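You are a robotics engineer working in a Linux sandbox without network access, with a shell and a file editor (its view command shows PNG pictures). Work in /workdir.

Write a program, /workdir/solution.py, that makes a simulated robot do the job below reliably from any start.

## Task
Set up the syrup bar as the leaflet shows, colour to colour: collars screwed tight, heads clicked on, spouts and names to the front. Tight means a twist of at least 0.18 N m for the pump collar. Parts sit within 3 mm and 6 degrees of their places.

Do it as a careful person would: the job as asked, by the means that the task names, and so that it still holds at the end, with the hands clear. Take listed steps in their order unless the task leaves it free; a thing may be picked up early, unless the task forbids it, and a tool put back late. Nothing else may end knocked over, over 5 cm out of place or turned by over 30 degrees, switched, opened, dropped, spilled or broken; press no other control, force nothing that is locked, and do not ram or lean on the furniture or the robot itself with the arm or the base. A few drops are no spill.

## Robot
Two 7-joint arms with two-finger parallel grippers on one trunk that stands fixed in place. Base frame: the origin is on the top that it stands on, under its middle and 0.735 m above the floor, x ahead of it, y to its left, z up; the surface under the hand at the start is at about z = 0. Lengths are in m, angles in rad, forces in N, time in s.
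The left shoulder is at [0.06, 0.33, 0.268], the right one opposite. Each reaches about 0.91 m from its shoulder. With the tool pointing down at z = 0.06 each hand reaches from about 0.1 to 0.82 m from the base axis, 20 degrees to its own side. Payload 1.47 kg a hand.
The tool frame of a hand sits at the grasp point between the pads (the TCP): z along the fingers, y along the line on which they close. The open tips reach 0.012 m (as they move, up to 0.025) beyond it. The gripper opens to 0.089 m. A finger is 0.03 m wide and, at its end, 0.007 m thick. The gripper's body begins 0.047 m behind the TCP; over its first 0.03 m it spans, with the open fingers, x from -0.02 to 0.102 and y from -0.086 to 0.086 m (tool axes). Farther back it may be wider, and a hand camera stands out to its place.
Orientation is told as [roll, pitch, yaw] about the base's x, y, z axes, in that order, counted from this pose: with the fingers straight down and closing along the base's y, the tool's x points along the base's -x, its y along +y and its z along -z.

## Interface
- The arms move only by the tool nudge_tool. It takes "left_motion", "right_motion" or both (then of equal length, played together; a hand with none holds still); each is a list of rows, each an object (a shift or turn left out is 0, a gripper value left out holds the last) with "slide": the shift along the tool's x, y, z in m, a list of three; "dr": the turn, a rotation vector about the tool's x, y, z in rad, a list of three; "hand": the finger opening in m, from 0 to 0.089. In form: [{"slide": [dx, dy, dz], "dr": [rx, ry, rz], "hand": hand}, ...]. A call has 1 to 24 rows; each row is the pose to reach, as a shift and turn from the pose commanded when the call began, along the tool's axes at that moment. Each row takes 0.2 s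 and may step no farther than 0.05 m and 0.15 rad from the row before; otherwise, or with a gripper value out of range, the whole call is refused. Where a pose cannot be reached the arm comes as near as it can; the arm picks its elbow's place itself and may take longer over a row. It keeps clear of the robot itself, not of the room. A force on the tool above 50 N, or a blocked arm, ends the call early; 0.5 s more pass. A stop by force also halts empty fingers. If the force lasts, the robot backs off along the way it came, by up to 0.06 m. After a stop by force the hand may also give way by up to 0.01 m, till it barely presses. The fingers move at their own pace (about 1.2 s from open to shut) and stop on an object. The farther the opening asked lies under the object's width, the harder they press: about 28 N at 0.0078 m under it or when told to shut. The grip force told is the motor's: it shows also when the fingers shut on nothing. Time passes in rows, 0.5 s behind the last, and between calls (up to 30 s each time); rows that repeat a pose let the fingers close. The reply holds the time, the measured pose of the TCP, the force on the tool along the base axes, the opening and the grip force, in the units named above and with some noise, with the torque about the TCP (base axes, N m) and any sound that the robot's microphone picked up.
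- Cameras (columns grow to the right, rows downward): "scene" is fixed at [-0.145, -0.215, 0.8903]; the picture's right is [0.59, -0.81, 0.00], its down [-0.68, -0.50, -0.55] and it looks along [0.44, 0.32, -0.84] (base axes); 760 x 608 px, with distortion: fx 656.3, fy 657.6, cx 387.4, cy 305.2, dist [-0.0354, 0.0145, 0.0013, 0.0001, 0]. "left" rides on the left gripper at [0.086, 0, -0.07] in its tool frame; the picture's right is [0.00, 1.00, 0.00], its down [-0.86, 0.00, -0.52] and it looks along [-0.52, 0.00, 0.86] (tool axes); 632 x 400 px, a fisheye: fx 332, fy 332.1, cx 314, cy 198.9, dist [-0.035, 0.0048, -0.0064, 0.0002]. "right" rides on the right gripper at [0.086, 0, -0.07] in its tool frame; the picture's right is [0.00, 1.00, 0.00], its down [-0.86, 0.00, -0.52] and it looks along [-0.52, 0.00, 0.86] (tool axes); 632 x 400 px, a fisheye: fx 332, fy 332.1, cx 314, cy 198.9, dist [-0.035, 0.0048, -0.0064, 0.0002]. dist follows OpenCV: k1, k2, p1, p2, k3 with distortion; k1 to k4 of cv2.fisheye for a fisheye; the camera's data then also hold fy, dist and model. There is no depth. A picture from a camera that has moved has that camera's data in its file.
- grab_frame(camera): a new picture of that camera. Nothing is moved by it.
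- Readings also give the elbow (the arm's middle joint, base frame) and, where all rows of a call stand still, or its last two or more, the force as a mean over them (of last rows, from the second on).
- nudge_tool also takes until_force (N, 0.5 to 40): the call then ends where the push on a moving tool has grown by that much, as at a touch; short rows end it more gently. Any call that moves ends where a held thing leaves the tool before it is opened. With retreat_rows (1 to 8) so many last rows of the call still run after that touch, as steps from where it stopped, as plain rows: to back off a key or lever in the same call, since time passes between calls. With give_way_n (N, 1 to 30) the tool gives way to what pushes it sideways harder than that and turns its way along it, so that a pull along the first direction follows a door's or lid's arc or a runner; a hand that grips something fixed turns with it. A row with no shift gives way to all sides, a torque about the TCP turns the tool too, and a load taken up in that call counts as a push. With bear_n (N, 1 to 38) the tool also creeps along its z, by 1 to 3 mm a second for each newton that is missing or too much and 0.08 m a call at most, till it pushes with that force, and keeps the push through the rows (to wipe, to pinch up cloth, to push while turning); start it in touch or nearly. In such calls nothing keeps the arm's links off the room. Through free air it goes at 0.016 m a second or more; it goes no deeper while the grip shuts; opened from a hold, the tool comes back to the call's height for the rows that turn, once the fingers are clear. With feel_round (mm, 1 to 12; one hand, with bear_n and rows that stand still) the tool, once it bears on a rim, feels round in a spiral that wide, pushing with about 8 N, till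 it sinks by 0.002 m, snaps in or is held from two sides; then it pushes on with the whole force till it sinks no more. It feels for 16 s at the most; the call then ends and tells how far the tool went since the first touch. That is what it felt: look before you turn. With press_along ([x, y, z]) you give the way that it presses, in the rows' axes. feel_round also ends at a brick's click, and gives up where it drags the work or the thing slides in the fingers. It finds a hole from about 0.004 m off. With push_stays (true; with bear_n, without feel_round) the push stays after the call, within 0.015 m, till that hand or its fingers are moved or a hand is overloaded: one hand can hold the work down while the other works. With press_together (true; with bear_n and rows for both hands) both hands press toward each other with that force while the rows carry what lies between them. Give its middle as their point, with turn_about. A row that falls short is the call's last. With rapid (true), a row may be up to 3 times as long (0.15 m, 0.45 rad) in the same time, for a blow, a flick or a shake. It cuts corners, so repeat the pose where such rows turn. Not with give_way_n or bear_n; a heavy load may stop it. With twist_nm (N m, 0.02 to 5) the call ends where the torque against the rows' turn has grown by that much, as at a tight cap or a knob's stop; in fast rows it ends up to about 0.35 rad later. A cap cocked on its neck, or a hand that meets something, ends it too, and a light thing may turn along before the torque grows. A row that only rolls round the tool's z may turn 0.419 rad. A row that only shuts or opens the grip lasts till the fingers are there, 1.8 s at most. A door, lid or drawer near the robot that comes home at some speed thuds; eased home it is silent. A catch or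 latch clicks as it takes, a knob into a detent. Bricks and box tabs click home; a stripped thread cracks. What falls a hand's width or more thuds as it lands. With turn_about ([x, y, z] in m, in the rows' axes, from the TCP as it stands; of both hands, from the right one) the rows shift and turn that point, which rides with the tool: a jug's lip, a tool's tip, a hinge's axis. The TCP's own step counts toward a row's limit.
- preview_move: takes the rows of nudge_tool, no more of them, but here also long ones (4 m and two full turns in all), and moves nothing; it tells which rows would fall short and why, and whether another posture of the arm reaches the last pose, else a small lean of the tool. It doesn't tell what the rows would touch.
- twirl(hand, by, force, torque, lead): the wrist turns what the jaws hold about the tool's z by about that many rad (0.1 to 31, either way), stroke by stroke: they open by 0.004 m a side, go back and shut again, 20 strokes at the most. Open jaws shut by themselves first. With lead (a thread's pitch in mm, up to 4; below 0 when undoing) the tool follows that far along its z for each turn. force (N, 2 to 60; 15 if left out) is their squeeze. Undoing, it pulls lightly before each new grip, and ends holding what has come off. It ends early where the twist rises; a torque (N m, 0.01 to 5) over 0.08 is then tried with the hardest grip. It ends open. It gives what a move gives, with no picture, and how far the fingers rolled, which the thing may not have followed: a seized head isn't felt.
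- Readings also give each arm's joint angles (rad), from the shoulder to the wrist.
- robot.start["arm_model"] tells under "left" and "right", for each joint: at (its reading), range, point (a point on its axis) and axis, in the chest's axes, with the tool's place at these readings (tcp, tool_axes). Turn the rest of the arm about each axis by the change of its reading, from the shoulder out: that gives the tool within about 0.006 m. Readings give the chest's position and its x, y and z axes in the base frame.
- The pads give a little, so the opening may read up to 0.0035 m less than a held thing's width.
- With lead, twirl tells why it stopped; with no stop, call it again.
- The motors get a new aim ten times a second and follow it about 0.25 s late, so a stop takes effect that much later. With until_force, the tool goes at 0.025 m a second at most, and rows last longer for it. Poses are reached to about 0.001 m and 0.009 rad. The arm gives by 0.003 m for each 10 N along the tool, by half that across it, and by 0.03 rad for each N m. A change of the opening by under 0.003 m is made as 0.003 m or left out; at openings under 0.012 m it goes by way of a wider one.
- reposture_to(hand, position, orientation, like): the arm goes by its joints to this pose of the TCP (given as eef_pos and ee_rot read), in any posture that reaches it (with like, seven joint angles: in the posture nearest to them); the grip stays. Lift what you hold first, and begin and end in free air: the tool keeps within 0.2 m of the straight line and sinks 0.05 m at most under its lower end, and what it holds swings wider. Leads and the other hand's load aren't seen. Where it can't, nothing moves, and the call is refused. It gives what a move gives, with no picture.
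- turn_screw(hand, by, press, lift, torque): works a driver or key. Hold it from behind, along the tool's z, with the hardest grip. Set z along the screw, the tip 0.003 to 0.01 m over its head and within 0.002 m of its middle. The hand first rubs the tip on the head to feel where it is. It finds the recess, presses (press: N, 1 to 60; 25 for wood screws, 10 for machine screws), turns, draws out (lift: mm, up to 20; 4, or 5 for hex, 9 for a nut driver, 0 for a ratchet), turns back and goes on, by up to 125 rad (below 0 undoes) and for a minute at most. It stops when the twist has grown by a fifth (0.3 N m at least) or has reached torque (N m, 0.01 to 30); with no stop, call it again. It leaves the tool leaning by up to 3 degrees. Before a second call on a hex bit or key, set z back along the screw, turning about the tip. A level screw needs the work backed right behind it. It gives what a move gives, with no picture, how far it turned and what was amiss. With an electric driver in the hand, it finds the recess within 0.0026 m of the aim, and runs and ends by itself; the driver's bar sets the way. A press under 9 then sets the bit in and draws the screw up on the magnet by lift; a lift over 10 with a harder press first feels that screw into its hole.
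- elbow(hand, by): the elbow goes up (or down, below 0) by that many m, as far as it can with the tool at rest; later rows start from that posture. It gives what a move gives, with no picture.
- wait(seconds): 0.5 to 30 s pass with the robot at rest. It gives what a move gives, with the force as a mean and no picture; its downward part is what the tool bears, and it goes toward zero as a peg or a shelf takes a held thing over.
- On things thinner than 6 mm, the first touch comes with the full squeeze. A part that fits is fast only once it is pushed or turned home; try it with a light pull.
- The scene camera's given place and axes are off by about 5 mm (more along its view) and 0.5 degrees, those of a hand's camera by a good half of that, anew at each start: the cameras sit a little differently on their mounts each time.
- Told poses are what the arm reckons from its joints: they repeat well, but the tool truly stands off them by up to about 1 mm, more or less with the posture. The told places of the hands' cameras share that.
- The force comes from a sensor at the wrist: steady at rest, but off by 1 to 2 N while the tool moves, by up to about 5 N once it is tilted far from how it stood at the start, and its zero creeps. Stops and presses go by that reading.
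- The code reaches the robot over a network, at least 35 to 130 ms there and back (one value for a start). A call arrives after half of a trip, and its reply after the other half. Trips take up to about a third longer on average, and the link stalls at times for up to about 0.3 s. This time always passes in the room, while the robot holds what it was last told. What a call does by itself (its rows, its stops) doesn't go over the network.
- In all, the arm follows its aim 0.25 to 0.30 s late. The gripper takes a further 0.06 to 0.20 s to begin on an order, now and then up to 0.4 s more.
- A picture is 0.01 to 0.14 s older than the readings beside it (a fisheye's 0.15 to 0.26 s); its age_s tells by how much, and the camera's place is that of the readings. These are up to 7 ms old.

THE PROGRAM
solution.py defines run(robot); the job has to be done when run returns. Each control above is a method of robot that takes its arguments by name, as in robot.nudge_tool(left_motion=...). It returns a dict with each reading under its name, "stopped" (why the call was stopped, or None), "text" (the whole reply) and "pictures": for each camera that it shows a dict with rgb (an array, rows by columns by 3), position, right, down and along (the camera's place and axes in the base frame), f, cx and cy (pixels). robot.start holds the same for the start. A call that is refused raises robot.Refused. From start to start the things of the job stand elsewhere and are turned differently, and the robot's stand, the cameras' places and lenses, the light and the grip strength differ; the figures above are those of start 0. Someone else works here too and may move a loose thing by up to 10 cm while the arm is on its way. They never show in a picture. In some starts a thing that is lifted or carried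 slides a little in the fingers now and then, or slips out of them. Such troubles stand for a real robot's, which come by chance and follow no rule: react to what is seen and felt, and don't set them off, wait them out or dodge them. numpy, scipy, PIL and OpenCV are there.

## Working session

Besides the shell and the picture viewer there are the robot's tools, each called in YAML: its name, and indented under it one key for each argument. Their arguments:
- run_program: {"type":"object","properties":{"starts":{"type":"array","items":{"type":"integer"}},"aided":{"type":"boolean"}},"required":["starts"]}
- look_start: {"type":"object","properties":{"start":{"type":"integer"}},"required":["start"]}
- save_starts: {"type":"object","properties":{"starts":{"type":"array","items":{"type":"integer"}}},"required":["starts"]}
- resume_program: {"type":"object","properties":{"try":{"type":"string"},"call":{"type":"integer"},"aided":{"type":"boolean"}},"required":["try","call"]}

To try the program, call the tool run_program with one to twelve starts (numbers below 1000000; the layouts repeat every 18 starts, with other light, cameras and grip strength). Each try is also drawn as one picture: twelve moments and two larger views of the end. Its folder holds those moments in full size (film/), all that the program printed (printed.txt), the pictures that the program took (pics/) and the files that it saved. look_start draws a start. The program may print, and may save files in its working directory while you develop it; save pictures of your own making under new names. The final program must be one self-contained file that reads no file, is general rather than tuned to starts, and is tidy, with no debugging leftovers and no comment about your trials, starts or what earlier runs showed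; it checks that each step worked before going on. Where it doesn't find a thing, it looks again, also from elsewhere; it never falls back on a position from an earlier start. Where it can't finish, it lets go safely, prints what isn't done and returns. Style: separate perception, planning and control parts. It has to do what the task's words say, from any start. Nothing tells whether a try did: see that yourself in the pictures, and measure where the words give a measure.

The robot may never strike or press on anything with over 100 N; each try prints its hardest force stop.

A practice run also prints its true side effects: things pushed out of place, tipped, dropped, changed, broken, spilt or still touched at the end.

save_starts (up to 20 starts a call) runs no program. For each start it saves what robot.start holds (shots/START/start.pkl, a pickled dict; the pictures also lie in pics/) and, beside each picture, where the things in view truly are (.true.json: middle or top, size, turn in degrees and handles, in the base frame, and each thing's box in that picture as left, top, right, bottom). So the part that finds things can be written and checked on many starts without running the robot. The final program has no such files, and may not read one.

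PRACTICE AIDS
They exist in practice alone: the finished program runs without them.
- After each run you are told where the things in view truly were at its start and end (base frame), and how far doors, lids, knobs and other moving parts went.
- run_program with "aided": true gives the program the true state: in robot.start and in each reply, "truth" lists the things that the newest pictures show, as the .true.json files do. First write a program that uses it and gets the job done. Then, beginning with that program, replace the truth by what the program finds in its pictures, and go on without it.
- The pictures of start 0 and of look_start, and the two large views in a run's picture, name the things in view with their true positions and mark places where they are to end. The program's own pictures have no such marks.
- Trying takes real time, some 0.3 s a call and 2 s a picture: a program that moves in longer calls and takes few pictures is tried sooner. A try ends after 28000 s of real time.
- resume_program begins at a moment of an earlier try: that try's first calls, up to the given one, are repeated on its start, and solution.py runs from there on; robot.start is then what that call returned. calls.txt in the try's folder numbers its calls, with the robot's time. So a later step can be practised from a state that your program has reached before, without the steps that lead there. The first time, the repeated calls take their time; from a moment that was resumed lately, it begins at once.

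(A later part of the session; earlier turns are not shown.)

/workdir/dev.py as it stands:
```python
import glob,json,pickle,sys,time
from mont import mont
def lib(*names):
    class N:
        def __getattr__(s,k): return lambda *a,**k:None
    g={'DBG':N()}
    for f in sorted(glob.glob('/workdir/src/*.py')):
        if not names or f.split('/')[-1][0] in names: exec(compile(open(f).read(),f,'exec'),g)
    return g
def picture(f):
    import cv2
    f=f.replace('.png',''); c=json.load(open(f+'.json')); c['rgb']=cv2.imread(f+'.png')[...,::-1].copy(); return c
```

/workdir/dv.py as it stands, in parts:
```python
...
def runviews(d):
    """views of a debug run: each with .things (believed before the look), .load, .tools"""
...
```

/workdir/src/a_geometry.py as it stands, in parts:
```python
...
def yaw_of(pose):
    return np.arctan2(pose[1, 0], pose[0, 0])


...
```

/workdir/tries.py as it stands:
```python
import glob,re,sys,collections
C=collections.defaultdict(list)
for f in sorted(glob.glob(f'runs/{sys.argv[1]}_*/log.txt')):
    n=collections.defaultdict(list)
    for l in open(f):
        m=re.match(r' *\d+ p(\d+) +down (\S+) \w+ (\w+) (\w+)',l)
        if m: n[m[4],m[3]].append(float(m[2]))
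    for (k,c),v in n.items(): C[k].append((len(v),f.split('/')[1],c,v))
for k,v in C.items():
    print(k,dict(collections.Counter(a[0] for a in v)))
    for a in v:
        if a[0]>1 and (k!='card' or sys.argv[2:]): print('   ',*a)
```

```bash
cd /workdir; cat lg; grep -n "TROUBLE" runs/028_start193/log.txt | cut -c1-150; awk '/yellow card/{f=1} f' runs/028_start193/log.txt | grep -v marks | cut -c1-190 | head -150
```

```text
#!/bin/bash
# lg RUN [from] [to] : condensed log
sed -n "${2:-1},${3:-9999}p" /workdir/runs/$1/log.txt | sed 's/ q \[.*//; s/  */ /g; s/<run_path>.Trouble: //' | cut -c1-170
21:  177 p22  TROUBLE <run_path>.Trouble: the left hand did not get through: stopped in row 4 (left hand): the held thing left the tool; the commanded
77:  490 p58  TROUBLE <run_path>.Trouble: the red pump seems to have slipped in the fingers
164: 1002 p100 TROUBLE <run_path>.Trouble: the right arm was stopped: stopped (right hand): the held thing left the tool; the commanded pose is now th
272: 1374 p143 TROUBLE <run_path>.Trouble: the yellow card does not go in
319: 1511 p162 TROUBLE <run_path>.Trouble: the red card seems to have slipped in the fingers
344: 1561 p170 TROUBLE <run_path>.Trouble: the red card does not go in
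356: 1596 p176 TROUBLE <run_path>.Trouble: not where it was: caddy
366: 1680 p183 TROUBLE <run_path>.Trouble: the work so far is not as it was
369: 1709 p186 TROUBLE <run_path>.Trouble: there is no room for the hand at the red bottle
373: 1746 p189 TROUBLE <run_path>.Trouble: the yellow bottle is not between the fingers
377: 1785 p192 TROUBLE <run_path>.Trouble: the yellow bottle is not between the fingers
381: 1833 p195 TROUBLE <run_path>.Trouble: the yellow bottle is not between the fingers
385: 1882 p198 TROUBLE <run_path>.Trouble: the yellow bottle is not between the fingers
389: 1931 p201 TROUBLE <run_path>.Trouble: the yellow bottle is not between the fingers
393: 1978 p204 TROUBLE <run_path>.Trouble: the yellow bottle is not between the fingers
397: 2027 p207 TROUBLE <run_path>.Trouble: the yellow bottle is not between the fingers
 1321 p136    fit yellow card 0.00/0.00 [ 419.7 -198.9    5. ] -91.4 0.0  err [-2.3  0.1  0. ] true -91.0 7
 1330 p137    fit yellow card 0.91/1.00 [ 422.9 -199.1    5. ] -91.4 0.0  err [ 0.9 -0.1  0. ] true -91.0 7
 1334 p138    fit yellow card 0.94/1.00 [ 422.9 -199.1    5. ] -91.4 0.0  err [ 0.9 -0.1  0. ] true -91.0 7
 1336 p138 took yellow card l [ 409.  -198.9   52.4] F [-0.6 -0.7  0.1] gap 0.0521 q [ 1.1  0.6 -0.1  1.8 -0.8  0.6 -1.4]
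 1342 p138 MOVED yellow name card [0.422, -0.2, 0.251] -> [0.24, -0.051, 0.393] -33.0 38
 1345 p139    held yellow card 0.60/0.00 [246.9 -12.5 228.3] 8.5 0.1  err [-0.1  1.6 -0.7] true 8.0 7 inh [ 2.3  0.2 26.8]
 1345 p139    fit caddy 0.66/0.29 [320.5  39.    0. ] 9.0 0.0  err [0.5 1.  0. ] true 9.0 0
 1354 p140    held yellow card 0.84/0.00 [247.  -11.4  47. ] 9.0 0.1  err [-0.   0.7 -1. ] true 9.0 7 inh [ 2.3  0.  27.3]
 1354 p140    fit caddy 0.73/0.68 [320.4  39.1   0. ] 9.0 0.0  err [0.4 1.1 0. ] true 9.0 0
 1354 p140    slot [-0.8  0. ]
 1355 p140 over yellow card l [249.2 -24.   91.9] F [-0.9 -1.3 -0.5] gap 0.0521 q [ 1.1  0.4  0.   1.9 -0.2  1.4 -0.2]
 1357 p140 down 14.8 True yellow card l [249.  -24.2  87.3] F [-0.8 -1.1  0.1] gap 0.0521 q [ 1.1  0.4  0.   2.  -0.2  1.3 -0.2]
 1359 p141    held yellow card 0.80/0.00 [248.  -11.7  48.1] 8.9 0.1  err [-0.   1.4 -0.9] true 9.0 7 inh [ 3.1 -0.3 27.1]
 1359 p141    fit caddy 0.78/0.68 [320.3  39.3   0. ] 8.9 0.0  err [0.3 1.3 0. ] true 9.0 0
 1359 p141    slot [-0.4  0. ]
 1360 p141 over yellow card l [248.  -24.   92.3] F [-0.9 -1.2 -0.5] gap 0.0521 q [ 1.1  0.4  0.1  1.9 -0.2  1.4 -0.2]
 1362 p141 down 14.7 True yellow card l [248.4 -24.   87.3] F [-0.9 -1.2  0. ] gap 0.0521 q [ 1.1  0.4  0.1  1.9 -0.2  1.3 -0.2]
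 1364 p142    held yellow card 0.82/0.00 [246.5 -11.1  47.8] 8.7 0.2  err [ 0.4  0.9 -1.2] true 8.0 7 inh [ 2.6  0.1 27.2]
 1364 p142    fit caddy 0.77/0.68 [320.4  39.    0. ] 9.0 0.0  err [0.4 1.  0. ] true 9.0 0
 1364 p142    slot [-0.7 -0.1]
 1366 p142 over yellow card l [248.5 -25.   92.3] F [-0.8 -1.3 -0.5] gap 0.0521 q [ 1.1  0.4  0.1  1.9 -0.2  1.4 -0.2]
 1368 p142 down 14.9 True yellow card l [248.6 -25.5  87.6] F [-1.  -1.2  0.1] gap 0.0521 q [ 1.1  0.4  0.1  1.9 -0.2  1.3 -0.2]
 1370 p143    held yellow card 0.88/0.00 [247.  -13.2  48. ] 9.3 0.4  err [ 0.2  0.9 -1. ] true 9.0 7 inh [ 2.8  0.2 27.2]
 1370 p143    fit caddy 0.69/0.68 [320.4  39.    0. ] 9.0 0.0  err [0.4 1.  0. ] true 9.0 0
 1370 p143    slot [-1.  0.]
 1371 p143 over yellow card l [247.2 -23.9  92.5] F [-0.7 -1.4 -0.5] gap 0.0521 q [ 1.1  0.4  0.1  2.  -0.2  1.4 -0.2]
 1373 p143 down 12.5 True yellow card l [247.7 -22.9  85.2] F [-1.1 -0.9  0. ] gap 0.0521 q [ 1.1  0.4  0.1  2.  -0.2  1.3 -0.2]
 1374 p143 TROUBLE <run_path>.Trouble: the yellow card does not go in
 1390 p146    shown yellow card 0.98/0.97 [271.8  86.5 333. ] 50.2 3.8  err [-0.3 -0.4 -0. ] true 49.0 7 inh [ 2.4 -0.6 26.8]
 1390 p146    held yellow card 1.00/0.00 [271.7  86.6 333. ] 50.1 3.8  err [-0.4 -0.3 -0.1] true 49.0 7 inh [ 2.4 -0.6 26.8]
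 1397 p147    held yellow card 1.00/0.00 [246.1 -10.8 227.7] 8.6 0.2  err [ 0.2  0.2 -0.3] true 8.0 3 inh [ 2.3  0.1 26.9]
 1397 p147    fit caddy 0.61/0.18 [320.2  39.    0. ] 9.1 0.0  err [0.2 1.  0. ] true 9.0 0
 1406 p148    held yellow card 1.00/0.00 [247.1 -11.9  48.2] 9.1 0.3  err [ 0.  -0.   0.2] true 9.0 3 inh [ 2.3 -0.2 27.4]
 1406 p148    fit caddy 0.76/0.75 [320.1  39.2   0. ] 9.0 0.0  err [0.1 1.2 0. ] true 9.0 0
 1406 p148    slot [-0.5  0.1]
 1408 p148 over yellow card l [248.5 -25.1  91. ] F [-1.  -1.2 -0.6] gap 0.0521 q [ 1.1  0.4  0.1  1.9 -0.2  1.4 -0.2]
 1410 p148 down 13.9 True yellow card l [248.5 -24.8  84.4] F [-0.7 -1.2 -0.5] gap 0.0521 q [ 1.1  0.4  0.1  1.9 -0.2  1.4 -0.2]
 1412 p149    held yellow card 1.00/0.00 [246.2 -11.   47.4] 9.1 0.2  err [0.3 0.1 0.4] true 9.0 3 inh [ 2.6  0.1 27.5]
 1412 p149    fit caddy 0.77/0.74 [320.1  39.    0. ] 9.1 0.0  err [0.1 1.  0. ] true 9.0 0
 1412 p149    slot [-0.6  0. ]
 1413 p149 over yellow card l [248.7 -25.2  90. ] F [-0.6 -1.2 -0.6] gap 0.0521 q [ 1.1  0.4  0.1  1.9 -0.2  1.4 -0.2]
 1415 p149 down 13.7 True yellow card l [249.2 -25.5  84.2] F [-0.9 -1.2 -0.5] gap 0.0521 q [ 1.1  0.5  0.1  1.9 -0.2  1.4 -0.2]
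 1417 p150    held yellow card 1.00/0.00 [247.1 -11.8  48.2] 8.9 0.2  err [0.  0.2 0.2] true 9.0 3 inh [ 2.5 -0.1 27.2]
 1417 p150    fit caddy 0.78/0.75 [320.1  39.1   0. ] 9.0 0.0  err [0.1 1.1 0. ] true 9.0 0
 1417 p150    slot [-0.5  0.1]
 1419 p150 over yellow card l [248.7 -25.6  90.6] F [-0.6 -1.4 -0.6] gap 0.0521 q [ 1.1  0.4  0.1  1.9 -0.2  1.4 -0.2]
 1421 p150 down 14.3 True yellow card l [248.4 -25.9  84.8] F [-0.9 -0.8  0.4] gap 0.0521 q [ 1.1  0.5  0.1  1.9 -0.2  1.4 -0.2]
 1422 p151    held yellow card 1.00/0.00 [246.5 -12.8  47.5] 8.9 0.3  err [-0.4  0.3 -0.5] true 9.0 3 inh [ 2.4 -0.5 26.6]
 1422 p151    fit caddy 0.77/0.74 [320.1  38.8   0. ] 9.1 0.0  err [0.1 0.8 0. ] true 9.0 0
 1422 p151    slot [-0.7 -0. ]
 1424 p151 over yellow card l [248.6 -24.8  90.9] F [-0.6 -1.3 -0.5] gap 0.0521 q [ 1.1  0.4  0.1  1.9 -0.2  1.4 -0.2]
 1428 p151 down 0.3 True yellow card l [248.3 -24.7  70.8] F [-0.5 -1.1  0. ] gap 0.0521 q [ 1.1  0.5  0.1  1.9 -0.2  1.4 -0.1]
 1431 p152    fit yellow card 0.89/0.40 [246.1 -10.8  24.8] 9.0 0.0  err [0.1 0.2 0.8] true 9.0 3
 1431 p152 verify [-0.3  1.1  0.8] -0.0 yellow card
 1438 p153    fit green card 0.00/0.00 [ 421.6 -119.3    5. ] -91.4 0.0  err [-0.4 -0.3  0. ] true -92.0 0
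 1447 p154    fit green card 1.00/1.00 [ 421.3 -119.4    5. ] -91.4 0.0  err [-0.7 -0.4 -0. ] true -92.0 0
 1452 p155    fit green card 0.96/1.00 [ 421.3 -119.3    5. ] -91.4 0.0  err [-0.7 -0.3 -0. ] true -92.0 0
 1453 p155 took green card l [ 408.  -119.1   53. ] F [-0.3 -0.4 -0.2] gap 0.0521 q [ 1.1  0.5 -0.1  2.  -1.   0.5 -1.3]
 1459 p155 MOVED green name card [0.423, -0.118, 0.25] -> [0.305, -0.012, 0.392] -30.0 32
 1462 p156    held green card 0.99/0.00 [404.7  13.6 228.5] 8.8 0.1  err [-0.4 -0.4  0.5] true 8.0 0 inh [ 1.7 -0.6 29.1]
 1462 p156    fit caddy 0.43/0.24 [320.2  38.2   0. ] 8.9 0.0  err [0.2 0.2 0. ] true 9.0 0
 1471 p157    held green card 0.96/0.00 [404.2  12.8  48.1] 9.3 0.1  err [ 0.1 -0.2  0.1] true 9.0 0 inh [ 1.5  0.2 28.6]
 1471 p157    fit caddy 0.72/0.64 [320.   38.2   0. ] 9.0 0.0  err [-0.   0.2  0. ] true 9.0 0
 1471 p157    slot [-0.4  0.1]
 1472 p157 over green card l [406.7  -0.7  91.7] F [-0.9 -1.1 -0.6] gap 0.0521 q [ 0.8  0.6  0.1  1.7 -0.3  1.4 -0.4]
 1476 p157 down 0.2 True green card l [406.8  -1.1  72.2] F [-0.9 -1.1  0.1] gap 0.0521 q [ 0.8  0.6  0.1  1.7 -0.3  1.4 -0.4]
 1480 p158    fit green card 0.91/0.39 [404.7  12.4  24.5] 9.0 0.0  err [-0.3  0.4  0.5] true 8.0 0
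 1480 p158 verify [ 0.  -0.3  0.5] 0.2 green card
 1487 p159    fit red card 0.00/0.00 [ 417.8 -279.     5. ] -91.4 0.0  err [ 0.8 -0.  -0. ] true -92.0 0
 1497 p160    fit red card 1.00/1.00 [ 416.7 -279.2    5. ] -91.4 0.0  err [-0.3 -0.2 -0. ] true -92.0 0
 1501 p161    fit red card 0.99/1.00 [ 416.7 -279.1    5. ] -91.4 0.0  err [-0.3 -0.1 -0. ] true -92.0 0
 1502 p161 took red card l [ 403.7 -279.3   53.2] F [-0.6 -0.3 -0.2] gap 0.0521 q [ 1.2  0.9 -0.   1.4 -0.7  0.8 -1.5]
 1508 p161 MOVED red name card [0.416, -0.279, 0.251] -> [0.25, -0.045, 0.392] -36.0 31
 1511 p162    held red card 0.01/0.00 [325.4   0.7 228.1] 8.6 0.3  err [-0.5 -0.2  3.1] true 9.0 0 inh [ 3.4 -0.8 31.1]
 1511 p162 TROUBLE <run_path>.Trouble: the red card seems to have slipped in the fingers
 1523 p165    shown red card 0.98/0.96 [269.2  89.  329.1] 51.4 3.9  err [0.4 0.  0. ] true 49.0 0 inh [ 4.  -0.1 30.6]
 1523 p165    held red card 0.98/0.00 [269.1  89.1 329.1] 51.4 3.9  err [0.3 0.  0. ] true 49.0 0 inh [ 4.  -0.1 30.6]
 1530 p166    held red card 1.00/0.00 [325.6   0.3 228. ] 8.7 0.2  err [ 0.5 -0.6  0. ] true 7.0 4 inh [ 3.3  0.3 30.8]
 1530 p166    fit caddy 0.51/0.31 [320.4  37.    0. ] 8.2 0.0  err [ 0.4 -1.   0. ] true 9.0 0
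 1539 p167    held red card 1.00/0.00 [325.  -1.  48.] 8.1 0.1  err [-0.  -0.9 -0. ] true 6.0 4 inh [ 3.3 -0.3 30.9]
 1539 p167    fit caddy 0.52/0.49 [320.3  38.9   0. ] 8.9 0.0  err [0.3 0.9 0. ] true 9.0 0
 1539 p167    slot [-0.6  0.1]
 1541 p167 over red card l [327.3  -9.6  96.2] F [-0.8 -1.2 -0.5] gap 0.0521 q [ 1.   0.4  0.   1.9 -0.2  1.3 -0.3]
 1543 p167 down 13.3 True red card l [327.   -9.6  89.2] F [-0.9 -1.2  0. ] gap 0.0521 q [ 1.   0.4  0.   1.9 -0.2  1.3 -0.3]
 1545 p168    held red card 1.00/0.00 [325.7   1.3  48.2] 9.0 0.4  err [-0.2 -0.9  0.2] true 7.0 3 inh [ 3.5 -0.4 31.1]
 1545 p168    fit caddy 0.55/0.49 [320.2  38.9   0. ] 8.9 0.0  err [0.2 0.9 0. ] true 9.0 0
 1545 p168    slot [-0.5  0. ]
 1547 p168 over red card l [326.9  -9.5  95.7] F [-0.9 -1.2 -0.7] gap 0.0521 q [ 1.   0.4  0.   1.9 -0.2  1.3 -0.3]
 1549 p168 down 13.6 True red card l [326.7  -9.3  89.5] F [-1.2 -0.8  0. ] gap 0.0521 q [ 1.   0.4  0.   1.9 -0.2  1.3 -0.3]
 1551 p169    held red card 1.00/0.00 [325.6   1.4  47.8] 8.5 0.1  err [-0.3 -0.5 -0.2] true 7.0 4 inh [ 3.6 -0.7 30.6]
 1551 p169    fit caddy 0.52/0.49 [320.2  39.1   0. ] 8.8 0.0  err [0.2 1.1 0. ] true 9.0 0
 1551 p169    slot [-0.5  0. ]
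 1552 p169 over red card l [325.7 -10.5  95.9] F [-1.  -1.3 -0.6] gap 0.0521 q [ 1.   0.4  0.   1.9 -0.2  1.3 -0.3]
 1554 p169 down 14.0 True red card l [326.7 -10.2  90. ] F [-1.6 -0.4  0.3] gap 0.0521 q [ 1.   0.4  0.   1.9 -0.2  1.3 -0.3]
 1556 p170    held red card 1.00/0.00 [325.9  -0.2  47.6] 8.9 0.0  err [-0.1 -0.2 -0.4] true 7.0 4 inh [ 4.1 -0.2 30.4]
 1556 p170    fit caddy 0.51/0.49 [320.3  38.9   0. ] 8.8 0.0  err [0.3 0.9 0. ] true 9.0 0
 1556 p170    slot [-0.8  0. ]
 1558 p170 over red card l [326.   -9.6  96.4] F [-1.  -1.5 -0.8] gap 0.0521 q [ 1.   0.4  0.   1.9 -0.2  1.3 -0.3]
 1560 p170 down 13.1 True red card l [326.6  -9.3  89.3] F [-0.7 -1.4 -0.4] gap 0.0521 q [ 1.   0.4  0.   1.9 -0.2  1.3 -0.3]
 1561 p170 TROUBLE <run_path>.Trouble: the red card does not go in
 1574 p173    shown red card 0.99/0.98 [271.9  86.8 328.7] 50.6 1.0  err [0.7 0.1 0.7] true 50.0 3 inh [ 3.8  0.  31.1]
 1574 p173    held red card 0.99/0.00 [271.8  86.9 328.6] 50.5 1.0  err [0.6 0.2 0.6] true 50.0 3 inh [ 3.8  0.  31.1]
 1582 p174    held red card 0.99/0.00 [325.2   0.4 228.2] 8.6 0.2  err [ 0.1 -0.7  0.2] true 8.0 2 inh [ 3.2 -0.5 31. ]
 1582 p174    fit caddy 0.33/0.18 [324.2  38.8   0. ] 10.2 0.0  err [4.2 0.8 0. ] true 9.0 0
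 1591 p175    held red card 0.98/0.00 [324.9   0.3  48.2] 8.5 0.2  err [-0.1  0.3  0.2] true 8.0 2 inh [ 4.2 -0.2 30.7]
 1591 p175    fit caddy 0.51/0.52 [316.7  39.5   0. ] 8.9 0.0  err [-3.3  1.5  0. ] true 9.0 0
 1591 p175    slot [2.3 0.3]
 1593 p175 over red card l [324.8 -16.7  95.3] F [-0.8 -1.3 -0.7] gap 0.0521 q [ 1.   0.4  0.   1.9 -0.2  1.3 -0.3]
 1594 p175 down 16.3 True red card l [324.8 -16.9  92.1] F [-1.  -1.2 -0.1] gap 0.0521 q [ 1.   0.4  0.   1.9 -0.2  1.3 -0.3]
 1596 p176    held red card 0.94/0.00 [323.3  -5.9  47.2] 8.1 0.4  err [-0.6 -0.8  0.2] true 7.0 3 inh [ 3.7 -0.9 31.3]
 1596 p176    fit caddy 0.15/0.57 [321.9  57.8  -0. ] 20.3 0.0  err [ 1.9 19.8 -0. ] true 9.0 0
 1596 p176 TROUBLE <run_path>.Trouble: not where it was: caddy
 1606 p176 MOVED red name card [0.43, 0.314, 0.336] -> [0.271, 0.548, 0.389] 135.0 31
 1624 p178 MOVED red name card [0.271, 0.548, 0.389] -> [0.387, 0.336, 0.32] 95.0 31
 1626 p178 MOVED red name card [0.387, 0.336, 0.32] -> [0.303, 0.098, 0.249] 55.0 32
 1631 p179 MOVED red name card [0.303, 0.098, 0.249] -> [0.364, 0.199, 0.368] 89.0 31
 1646 p181 MOVED red name card [0.364, 0.199, 0.368] -> [0.3, 0.245, 0.349] -2.0 31
 1656 p183 found caddy [0.06 4.13] [320.   38.7   0. ] 0  err [-0.   0.7  0. ] true 9.0 0
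 1677 p183 MOVED red name card [0.418, -0.278, 0.248] -> [0.422, -0.416, 0.033] 94.0 108
 1677 p183    reply stopped in row 3 (left hand): the held thing left the tool; the commanded pose is now the measured one {'heard': 'thud'}
 1678 p183 MOVED red name card [0.422, -0.416, 0.033] -> [0.421, -0.418, 0.026] 10.0 90
 1680 p183 TROUBLE <run_path>.Trouble: the work so far is not as it was
 1694 p185 found red card [0.14 1.  ] [ 422.4 -418.6    5. ] 0  err [ 0.4 -0.6  2. ] true -170.0 90
 1709 p186    fit red bottle 0.96/0.87 [317.7  57.2  14. ] 8.6 0.0  err [-0.3  0.2 -0. ] true 9.0 0
 1709 p186 TROUBLE <run_path>.Trouble: there is no room for the hand at the red bottle
 1732 p187    fit yellow bottle 0.99/0.78 [238.8  43.1  14. ] 99.4 0.0  err [-0.2  0.1 -0. ] true -171.0 0
 1741 p188    fit yellow bottle 0.98/0.47 [238.8  43.   14. ] 99.4 0.0  err [-0.2  0.  -0. ] true -171.0 0
 1746 p189    fit yellow bottle 0.95/0.41 [238.9  43.   14. ] 99.4 0.0  err [-0.1 -0.  -0. ] true -171.0 0
 1746 p189 TROUBLE <run_path>.Trouble: the yellow bottle is not between the fingers
 1772 p190    fit yellow bottle 0.99/0.81 [238.4  43.3  14. ] 99.7 0.0  err [-0.6  0.3 -0. ] true -171.0 0
 1780 p191    fit yellow bottle 0.96/0.54 [238.4  43.5  14. ] 99.5 0.0  err [-0.6  0.5 -0. ] true -171.0 0
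 1785 p192    fit yellow bottle 0.98/0.40 [238.3  43.5  14. ] 99.4 0.0  err [-0.7  0.5 -0. ] true -171.0 0
 1785 p192 TROUBLE <run_path>.Trouble: the yellow bottle is not between the fingers
 1820 p193    fit yellow bottle 1.00/0.79 [238.7  43.1  14. ] 99.3 0.0  err [-0.3  0.1 -0. ] true -171.0 0
 1828 p194    fit yellow bottle 0.98/0.48 [238.8  43.1  14. ] 99.1 0.0  err [-0.2  0.1 -0. ] true -171.0 0
 1833 p195    fit yellow bottle 0.93/0.44 [238.8  43.2  14. ] 99.3 0.0  err [-0.2  0.2 -0. ] true -170.0 0
 1833 p195 TROUBLE <run_path>.Trouble: the yellow bottle is not between the fingers
 1869 p196    fit yellow bottle 0.99/0.81 [238.2  43.1  14. ] 99.5 0.0  err [-0.8  0.1 -0. ] true -170.0 0
 1877 p197    fit yellow bottle 0.97/0.53 [238.   43.4  14. ] 99.4 0.0  err [-1.   0.4 -0. ] true -170.0 0
 1882 p198    fit yellow bottle 1.00/0.40 [238.   43.3  14. ] 99.4 0.0  err [-1.   0.3 -0. ] true -170.0 0
 1882 p198 TROUBLE <run_path>.Trouble: the yellow bottle is not between the fingers
 1918 p199    fit yellow bottle 1.00/0.76 [238.9  43.   14. ] 99.5 0.0  err [-0.1 -0.  -0. ] true -170.0 0
 1927 p200    fit yellow bottle 0.99/0.53 [239.  43.  14.] 99.6 0.0  err [ 0. -0. -0.] true -170.0 0
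 1931 p201    fit yellow bottle 0.94/0.44 [238.9  42.9  14. ] 99.5 0.0  err [ 0.9 -0.1 -0. ] true -170.0 0
 1931 p201 TROUBLE <run_path>.Trouble: the yellow bottle is not between the fingers
 1965 p202    fit yellow bottle 0.99/0.84 [238.2  43.1  14. ] 99.9 0.0  err [ 0.2  0.1 -0. ] true -170.0 0
 1973 p203    fit yellow bottle 0.97/0.54 [238.1  43.3  14. ] 99.9 0.0  err [ 0.1  0.3 -0. ] true -170.0 0
 1978 p204    fit yellow bottle 0.98/0.43 [238.1  43.3  14. ] 99.8 0.0  err [-0.9  0.3 -0. ] true -170.0 0
 1978 p204 TROUBLE <run_path>.Trouble: the yellow bottle is not between the fingers
 2014 p205    fit yellow bottle 0.99/0.84 [238.6  42.6  14. ] 99.9 0.0  err [ 0.6 -0.4 -0. ] true -170.0 0
```

```bash
cd /workdir && cat > x.py <<'EOF'
from dv import *
for r in runviews('028_start193'):
    if r['n'] in (139,150,168,170,174,175,176,184,186):
        P=r['things'][0][2]; print(r['n'],None if P is None else (np.linalg.det(P[:3,:3]),np.degrees(yaw_of(P))))
EOF
python3 x.py; python3 tries.py 028 1
```

```text
139 (np.float64(1.0), np.float64(8.73280875408026))
150 (np.float64(1.000000000026421), np.float64(9.057668975166118))
168 (np.float64(1.0000007546025695), np.float64(8.929778567823954))
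170 (np.float64(1.0001275359182022), np.float64(8.785777494693074))
174 (np.float64(1.0016592362321144), np.float64(9.205351862429744))
175 (np.float64(1.0016592362321144), np.float64(9.205351862429744))
176 (np.float64(1.02178612195683), np.float64(21.0144070727765))
184 (np.float64(1.0), np.float64(-171.10384285392428))
186 (np.float64(1.0), np.float64(-171.10384285392428))
bottle {1: 36}
pump {1: 36}
collar {1: 34, 2: 1, 4: 1}
    2 028_start185 yellow [15.3, 6.3]
    4 028_start194 green [12.9, 12.1, 12.6, 7.1]
head {1: 33, 4: 1, 3: 1, 9: 1}
    4 028_start185 yellow [9.3, 10.0, 10.4, 7.6]
    3 028_start187 red [9.5, 10.4, 8.2]
    9 028_start188 red [9.4, 10.6, 11.0, 9.3, 10.7, 10.8, 9.7, 9.6, 7.9]
card {1: 23, 2: 7, 4: 3, 3: 1, 8: 1, 5: 1}
    2 028_start180 yellow [13.6, 0.0]
    2 028_start181 red [0.6, 0.3]
    4 028_start182 yellow [13.5, 13.2, 13.7, -0.3]
    2 028_start182 green [13.2, -0.3]
    2 028_start185 green [13.3, 0.4]
    4 028_start188 red [13.4, 12.3, 13.3, -0.1]
    2 028_start188 green [13.6, 0.2]
    3 028_start190 green [13.9, 13.7, 0.8]
    8 028_start193 yellow [14.8, 14.7, 14.9, 12.5, 13.9, 13.7, 14.3, 0.3]
    5 028_start193 red [13.3, 13.6, 14.0, 13.1, 16.3]
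    4 028_start194 red [13.8, 13.4, 14.1, 0.3]
    2 028_start197 yellow [15.0, 0.7]
    2 028_start197 red [13.5, 0.9]
```

```bash
cd /workdir && grep -h "shown" runs/028_*/log.txt | sed 's/  */ /g' | cut -c1-150; grep -B8 -A6 "does not sit well" runs/028_start181/log.txt | sed 's/ q \[.*//; s/  */ /g' | cut -c1-150
```

```text
 334 p43 shown yellow pump 0.61/0.54 [279.3 81.4 351.1] -39.9 0.5 err [0. 0.6 0.1] true -128.0 0 inh [-1.3 0.3 61.3]
 401 p54 shown red pump 0.61/0.52 [279.5 81.2 350.8] -70.5 0.4 err [-0.5 0.4 0.8] true -168.0 0 inh [-0.8 -0.1 62. ]
 462 p64 shown green pump 0.64/0.55 [279.1 80.5 350.3] -39.5 0.4 err [-0. 0.7 0.3] true -127.0 0 inh [-1. 0.4 61.8]
 1255 p137 shown yellow card 0.92/0.81 [340.6 -47.6 421.2] -0.2 102.4 err [0.1 1.6 1.2] true -180.0 77 inh [ 0.6 -0.8 28.4]
 1277 p139 shown yellow card 0.90/0.67 [290. 0.7 331.3] 0.3 49.6 err [ 0.3 -0.5 -0.8] true 0.0 50 inh [ 0.7 0.2 28.8]
 1283 p140 shown yellow card 0.90/0.59 [290.1 0.6 331.5] 0.2 49.5 err [ 0.4 -0.5 -0.6] true 0.0 50 inh [ 0.7 0.2 28.8]
 1305 p142 shown yellow card 0.89/0.61 [296.7 -25.3 362. ] -152.0 134.5 err [0.5 0.3 1.9] true -152.0 135 inh [-1.8 1.2 21.4]
 1310 p143 shown yellow card 0.88/0.62 [296.8 -25.4 361.9] -151.9 134.2 err [0.6 0.2 1.8] true -152.0 135 inh [-1.8 1.2 21.4]
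 1334 p145 shown yellow card 0.85/0.84 [280.5 -47. 360.6] 0.9 100.5 err [0.4 1.4 0.4] true 0.0 102 inh [-1.7 -0. 29.7]
 1339 p146 shown yellow card 0.92/0.82 [280.5 -47.8 360.4] 0.7 101.2 err [ 0.3 0.6 -0.1] true 0.0 102 inh [-1.7 -0. 29.7]
 1360 p149 shown yellow card 0.98/0.99 [269.3 89.4 332.4] 52.3 0.5 err [0.3 0.2 0.4] true 52.0 1 inh [ 1.4 0.3 29.4]
 1374 p153 shown yellow card 0.99/1.00 [270.4 88.6 320.1] 51.0 1.1 err [-0. -0.2 0.1] true 50.0 2 inh [ 7.6 -0. 38.7]
 328 p44 shown red pump 0.54/0.54 [280.2 79.7 350.5] -40.2 0.5 err [ 0.4 -0.1 0.5] true -131.0 1 inh [ 0.1 -0.2 61.8]
 1178 p124 shown red card 0.92/0.99 [265.7 -91.8 332.7] 129.8 9.0 err [ 0.4 -0.5 0.4] true 131.0 5 inh [ 0.7 -0.4 29.1]
 332 p39 shown yellow pump 0.54/0.54 [280.2 80. 350.8] -9.7 0.2 err [0.2 0.2 0.8] true -64.0 0 inh [ 0. 0.3 61.9]
 355 p43 shown red pump 0.60/0.67 [279.6 81.4 350.6] -70.7 0.2 err [0.5 0.3 0.6] true -155.0 0 inh [-1.1 0.4 61.9]
 423 p54 shown yellow pump 0.61/0.65 [280.2 80.2 350.3] -40.3 0.1 err [0.2 0.2 0.3] true -127.0 0 inh [-0.1 0.2 61.8]
 269 p32 shown red bottle 0.85/0.63 [278.3 82.1 289.1] -40.0 0.4 err [0.3 0.7 0.1] true -130.0 1 inh [ 5.2 0.7 29.3]
 297 p37 shown red bottle 0.87/0.59 [278.5 81.4 289.2] -40.2 0.1 err [-0.5 0.3 0.2] true -130.0 1 inh [ 5.5 -0.1 29.7]
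 415 p53 shown yellow pump 0.62/0.50 [280. 79.7 350.8] -40.2 0.1 err [-0.1 -0.2 0.8] true -133.0 0 inh [-0.5 -0.2 62.1]
 725 p90 shown red collar 0.86/0.73 [340.4 -8.2 419.2] 77.5 97.1 err [-0.4 0.9 0.1] true 178.0 97 inh [ 0.7 0.1 18.2]
 730 p91 shown red collar 0.86/0.77 [340.4 -8.2 419.2] 77.5 97.1 err [-0.4 0.9 0.1] true 178.0 97 inh [ 0.7 0.1 18.2]
 753 p94 shown red collar 0.30/0.67 [276.1 -83.3 351.8] -139.6 0.8 err [-0.9 -1.2 -0.2] true 145.0 2 inh [ 1.4 -0.3 19.5]
 277 p33 shown yellow bottle 0.90/0.66 [276.5 83.9 278.9] -40.1 1.7 err [-0.3 0.5 -0.1] true 50.0 3 inh [ 7.6 0.3 38.7]
 399 p50 shown red pump 0.69/0.62 [279.6 80.3 346.5] -70.7 0.3 err [-0.4 -0.5 0.5] true -146.0 0 inh [-0.4 -0.6 65.6]
 461 p60 shown yellow pump 0.64/0.56 [279.5 79.8 351. ] -70.4 0.4 err [ 0.3 -0.1 1. ] true -152.0 0 inh [-0.7 0. 62.3]
 624 p76 shown red collar 0.79/0.67 [279.7 80.3 356.3] -9.2 0.7 err [-0.3 0.2 -0.7] true -75.0 0 inh [-0.3 0. 14.2]
 1209 p130 shown red head 0.73/0.80 [279.8 -80.4 352.1] -68.0 1.1 err [0.2 0.8 0.4] true -67.0 0 inh [-15.8 -4.4 15.8]
 1361 p146 shown red card 1.00/0.98 [267.5 90.8 330.7] 50.9 2.1 err [ 0.2 0.3 -0.4] true 50.0 0 inh [ 0.5 0.3 30.4]
 356 p45 shown yellow pump 0.64/0.57 [280.2 79.9 349.2] -70.2 0.4 err [0.2 0.7 0.2] true -168.0 0 inh [ 0.2 1.4 62.4]
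 342 p44 shown yellow pump 0.58/0.58 [280. 79.9 352.6] -39.7 0.5 err [ 0.7 -1. 1.6] true -120.0 0 inh [-1.1 -0.2 61.8]
 319 p41 shown red bottle 0.66/0.75 [295.4 22. 326.9] -0.0 54.0 err [-0.7 0.3 -0.3] true 0.0 54 inh [18.4 -0.8 17.4]
 324 p42 shown red bottle 0.71/0.70 [295.3 22.1 326.9] -0.0 54.2 err [-0.7 0.2 -0.4] true 0.0 54 inh [18.4 -0.8 17.4]
 361 p45 shown red bottle 0.86/0.67 [275.1 -83.5 289.2] 40.1 2.1 err [-1.1 -0.2 0.2] true 40.0 3 inh [-3.2 0.4 30. ]
 503 p61 shown red pump 0.54/0.57 [281.1 79.4 348.9] -39.8 0.4 err [ 0.3 -0.8 0.9] true -146.0 0 inh [ 0.6 -0.5 63.9]
 1390 p146 shown yellow card 0.98/0.97 [271.8 86.5 333. ] 50.2 3.8 err [-0.3 -0.4 -0. ] true 49.0 7 inh [ 2.4 -0.6 26.8]
 1523 p165 shown red card 0.98/0.96 [269.2 89. 329.1] 51.4 3.9 err [0.4 0. 0. ] true 49.0 0 inh [ 4. -0.1 30.6]
 1574 p173 shown red card 0.99/0.98 [271.9 86.8 328.7] 50.6 1.0 err [0.7 0.1 0.7] true 50.0 3 inh [ 3.8 0. 31.1]
 367 p44 shown yellow pump 0.45/0.49 [280.5 79.5 351.2] -39.9 0.3 err [0.4 0.6 0.2] true -124.0 0 inh [ 0.2 0.8 61.3]
 380 p48 shown yellow pump 0.58/0.48 [280.5 79.8 350.9] -39.9 0.3 err [ 0.6 -0.3 -0.1] true -124.0 0 inh [-0.6 0.1 61.4]
 242 p31 shown yellow bottle 0.82/0.68 [277.6 81.6 286.6] -40.2 0.5 err [-0.9 1.4 -0.4] true -40.0 1 inh [ 6.7 0.6 31.1]
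 317 p42 shown green bottle 0.91/0.64 [280.8 79.6 289.6] -40.0 0.4 err [-0.5 1. -0.4] true 50.0 0 inh [ 1.4 0.5 29. ]
 383 p52 shown yellow pump 0.65/0.48 [280.2 80.2 349.5] -70.4 1.9 err [-0.5 1.1 0.5] true -153.0 2 inh [-0.1 0.3 63.1]
 556 p74 shown red collar 0.00/0.76 [279.3 80.7 360.6] 20.0 2.0 err [-1.5 1.5 -0.4] true 174.0 0 inh [1.2 0.3 9.8]
 795 p90 shown yellow collar 0.86/0.79 [278.6 81.4 357.4] -40.2 2.9 err [-1. 0.2 0.4] true 129.0 2 inh [ 3.1 -0.6 13.9]
 1203 p135 shown red card 0.99/0.99 [268.7 90.3 328. ] 50.7 2.9 err [-0.5 0.4 -0. ] true 50.0 2 inh [ 3.6 -0. 31.8]
 1096 p115 fit caddy 0.63/0.16 [328.1 101.3 0. ] -90.1 0.0 err [2.1 0.3 0. ] true -90.0 0
 1105 p116 held red card 1.00/0.00 [290.2 100.3 48.6] -89.9 0.3 err [1.1 0.4 0.6] true -90.0 0 inh [ 2.9 -0.6 27.4]
 1105 p116 fit caddy 0.58/0.63 [328.3 101.4 0. ] -89.9 0.0 err [2.3 0.4 0. ] true -90.0 0
 1105 p116 slot [0.5 0.1]
 1106 p116 over red card l [276.8 100.2 90.8] F [ 0.2 -0.4 -0.1] gap 0.0521
 1110 p116 down 0.6 True red card l [276.3 100.3 71.9] F [-0.1 -0.2 0.8] gap 0.0521
 1114 p117 fit red card 0.88/0.39 [286.8 101.1 23.6] -90.7 0.0 err [-0.2 0.1 -0.4] true -90.0 5
 1114 p117 verify [-0.3 -3. -0.4] -1.2 red card
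 1114 p117 TROUBLE <run_path>.Trouble: the red card does not sit well
 1138 p118 fit red card 0.88/0.40 [285.3 100.9 24. ] -90.7 0.0 err [-1.7 -0.1 0. ] true -90.0 5
 1148 p119 fit red card 0.91/0.39 [285.4 100.7 24. ] -90.7 0.0 err [-1.6 -0.3 0. ] true -90.0 5
 1152 p120 fit red card 0.90/0.39 [285.4 100.8 24. ] -90.7 0.0 err [-1.6 -0.2 0. ] true -90.0 5
 1154 p120 took red card r [271.7 100.8 71.6] F [ 0.1 -0.3 -0.4] gap 0.0521
 1159 p121 held red card 0.57/0.00 [289.9 100.7 228.2] -89.6 0.0 err [-1.1 -0.3 0.2] true -89.0 5 inh [ 0.5 0.2 29.1]
 1159 p121 TROUBLE <run_path>.Trouble: the red card seems to have slipped in the fingers
```

```bash
cd /workdir && python3 tries.py 023 1 | sed -n '/^card/,$p'; for r in 023 028; do grep -h "held .* pump" runs/${r}_*/log.txt | awk '{split($6,a,"/"); s[$4]+=a[1]; n[$4]++; if(a[1]<.58) b[$4]++} END{for(k in s) print k,s[k]/n[k],n[k],b[k]}'; done; for f in runs/028_*; do echo -n "$f: "; grep -E " slot|down .* card" $f/log.txt | sed 's/\[ */[/' | awk '/slot/{printf "%s,%s",$4,$5} /down/{printf "%s%s%s ",substr($6,1,1),$8,($4>8?"X":"")}'; echo; done
```

```text
card {1: 21, 2: 7, 9: 3, 7: 1}
    2 023_start121 green [13.2, 0.2]
    9 023_start151 yellow [14.6, 15.5, 14.9, 13.0, 13.5, 15.3, 14.2, 13.7, 0.5]
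    9 023_start151 green [13.7, 13.9, 14.2, 14.5, 15.3, 14.1, 14.0, 14.3, 0.6]
    9 023_start162 red [15.2, 13.9, 13.3, 13.8, 15.4, 13.7, 14.1, 15.6, 0.2]
    2 023_start162 yellow [13.5, 0.6]
    2 023_start162 green [13.5, 0.1]
    2 023_start165 green [14.0, 0.6]
    7 023_start165 yellow [14.6, 14.8, 13.8, 14.4, 13.6, 13.6, 0.7]
    2 023_start176 red [13.6, 1.1]
    2 023_start177 yellow [12.9, 0.3]
    2 023_start179 green [13.9, 0.8]
red 0.790385 26 1
yellow 0.656667 54 19
green 0.709512 41 8
red 0.715556 36 7
yellow 0.681224 49 13
green 0.776923 26 1
runs/028_start180: [1.4,0.1]rl [0.7,0.1]ylX [0.8,0.1]yl [0.4,0.gl 
runs/028_start181: [-0.7,0.gl [0.5,0.1]rl [-0.,0.]rr [0.3,0.yr 
runs/028_start182: [-1.1,0.1]ylX [-0.4,0.ylX [-0.8,-0.ylX [-0.7,0.yl [-0.9,0.1]rl [-0.3,-0.1]grX [-0.2,0.gr 
runs/028_start184: [-0.4,-0.gr [-0.4,0.1]yr [0.3,-0.rr 
runs/028_start185: [-2.,-0.]yl [-1.6,0.rl [-0.4,-0.grX [-0.5,0.gr 
runs/028_start187: [0.1,0.1]yl [-0.2,0.2]rl [-0.4,0.gr 
runs/028_start188: [0.3,0.rlX [0.3,-0.rlX [0.6,-0.rlX [0.4,0.2]rl [0.4,-0.yl [-0.1,-0.glX [0.2,0.gl 
runs/028_start190: [-0.,-0.1]yl [-0.7,-0.1]rl [-1.,-0.]glX [-0.9,-0.glX [-0.9,-0.1]gl 
runs/028_start191: [0.4,0.1]yl [0.4,0.2]rl [-0.4,-0.gl 
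runs/028_start193: [-0.8,0.ylX [-0.4,0.ylX [-0.7,-0.1]ylX [-1.,0.]ylX [-0.5,0.1]ylX [-0.6,0.ylX [-0.5,0.1]ylX [-0.7,-0.yl [-0.4,0.1]gl [-0.6,0.1]rlX [-0.5,0.rlX [-0.5,0.rlX [-0.8,0.rlX [2.3,0.3]rlX 
runs/028_start194: [-0.5,-0.yl [0.,0.1]rlX [-0.,0.1]rlX [-0.1,0.1]rlX [0.1,0.1]rl [-0.6,0.gl 
runs/028_start197: [0.6,0.1]ylX [0.3,0.yl [-0.4,0.5]rlX [-0.7,0.1]rl [-0.7,-0.gl 
```

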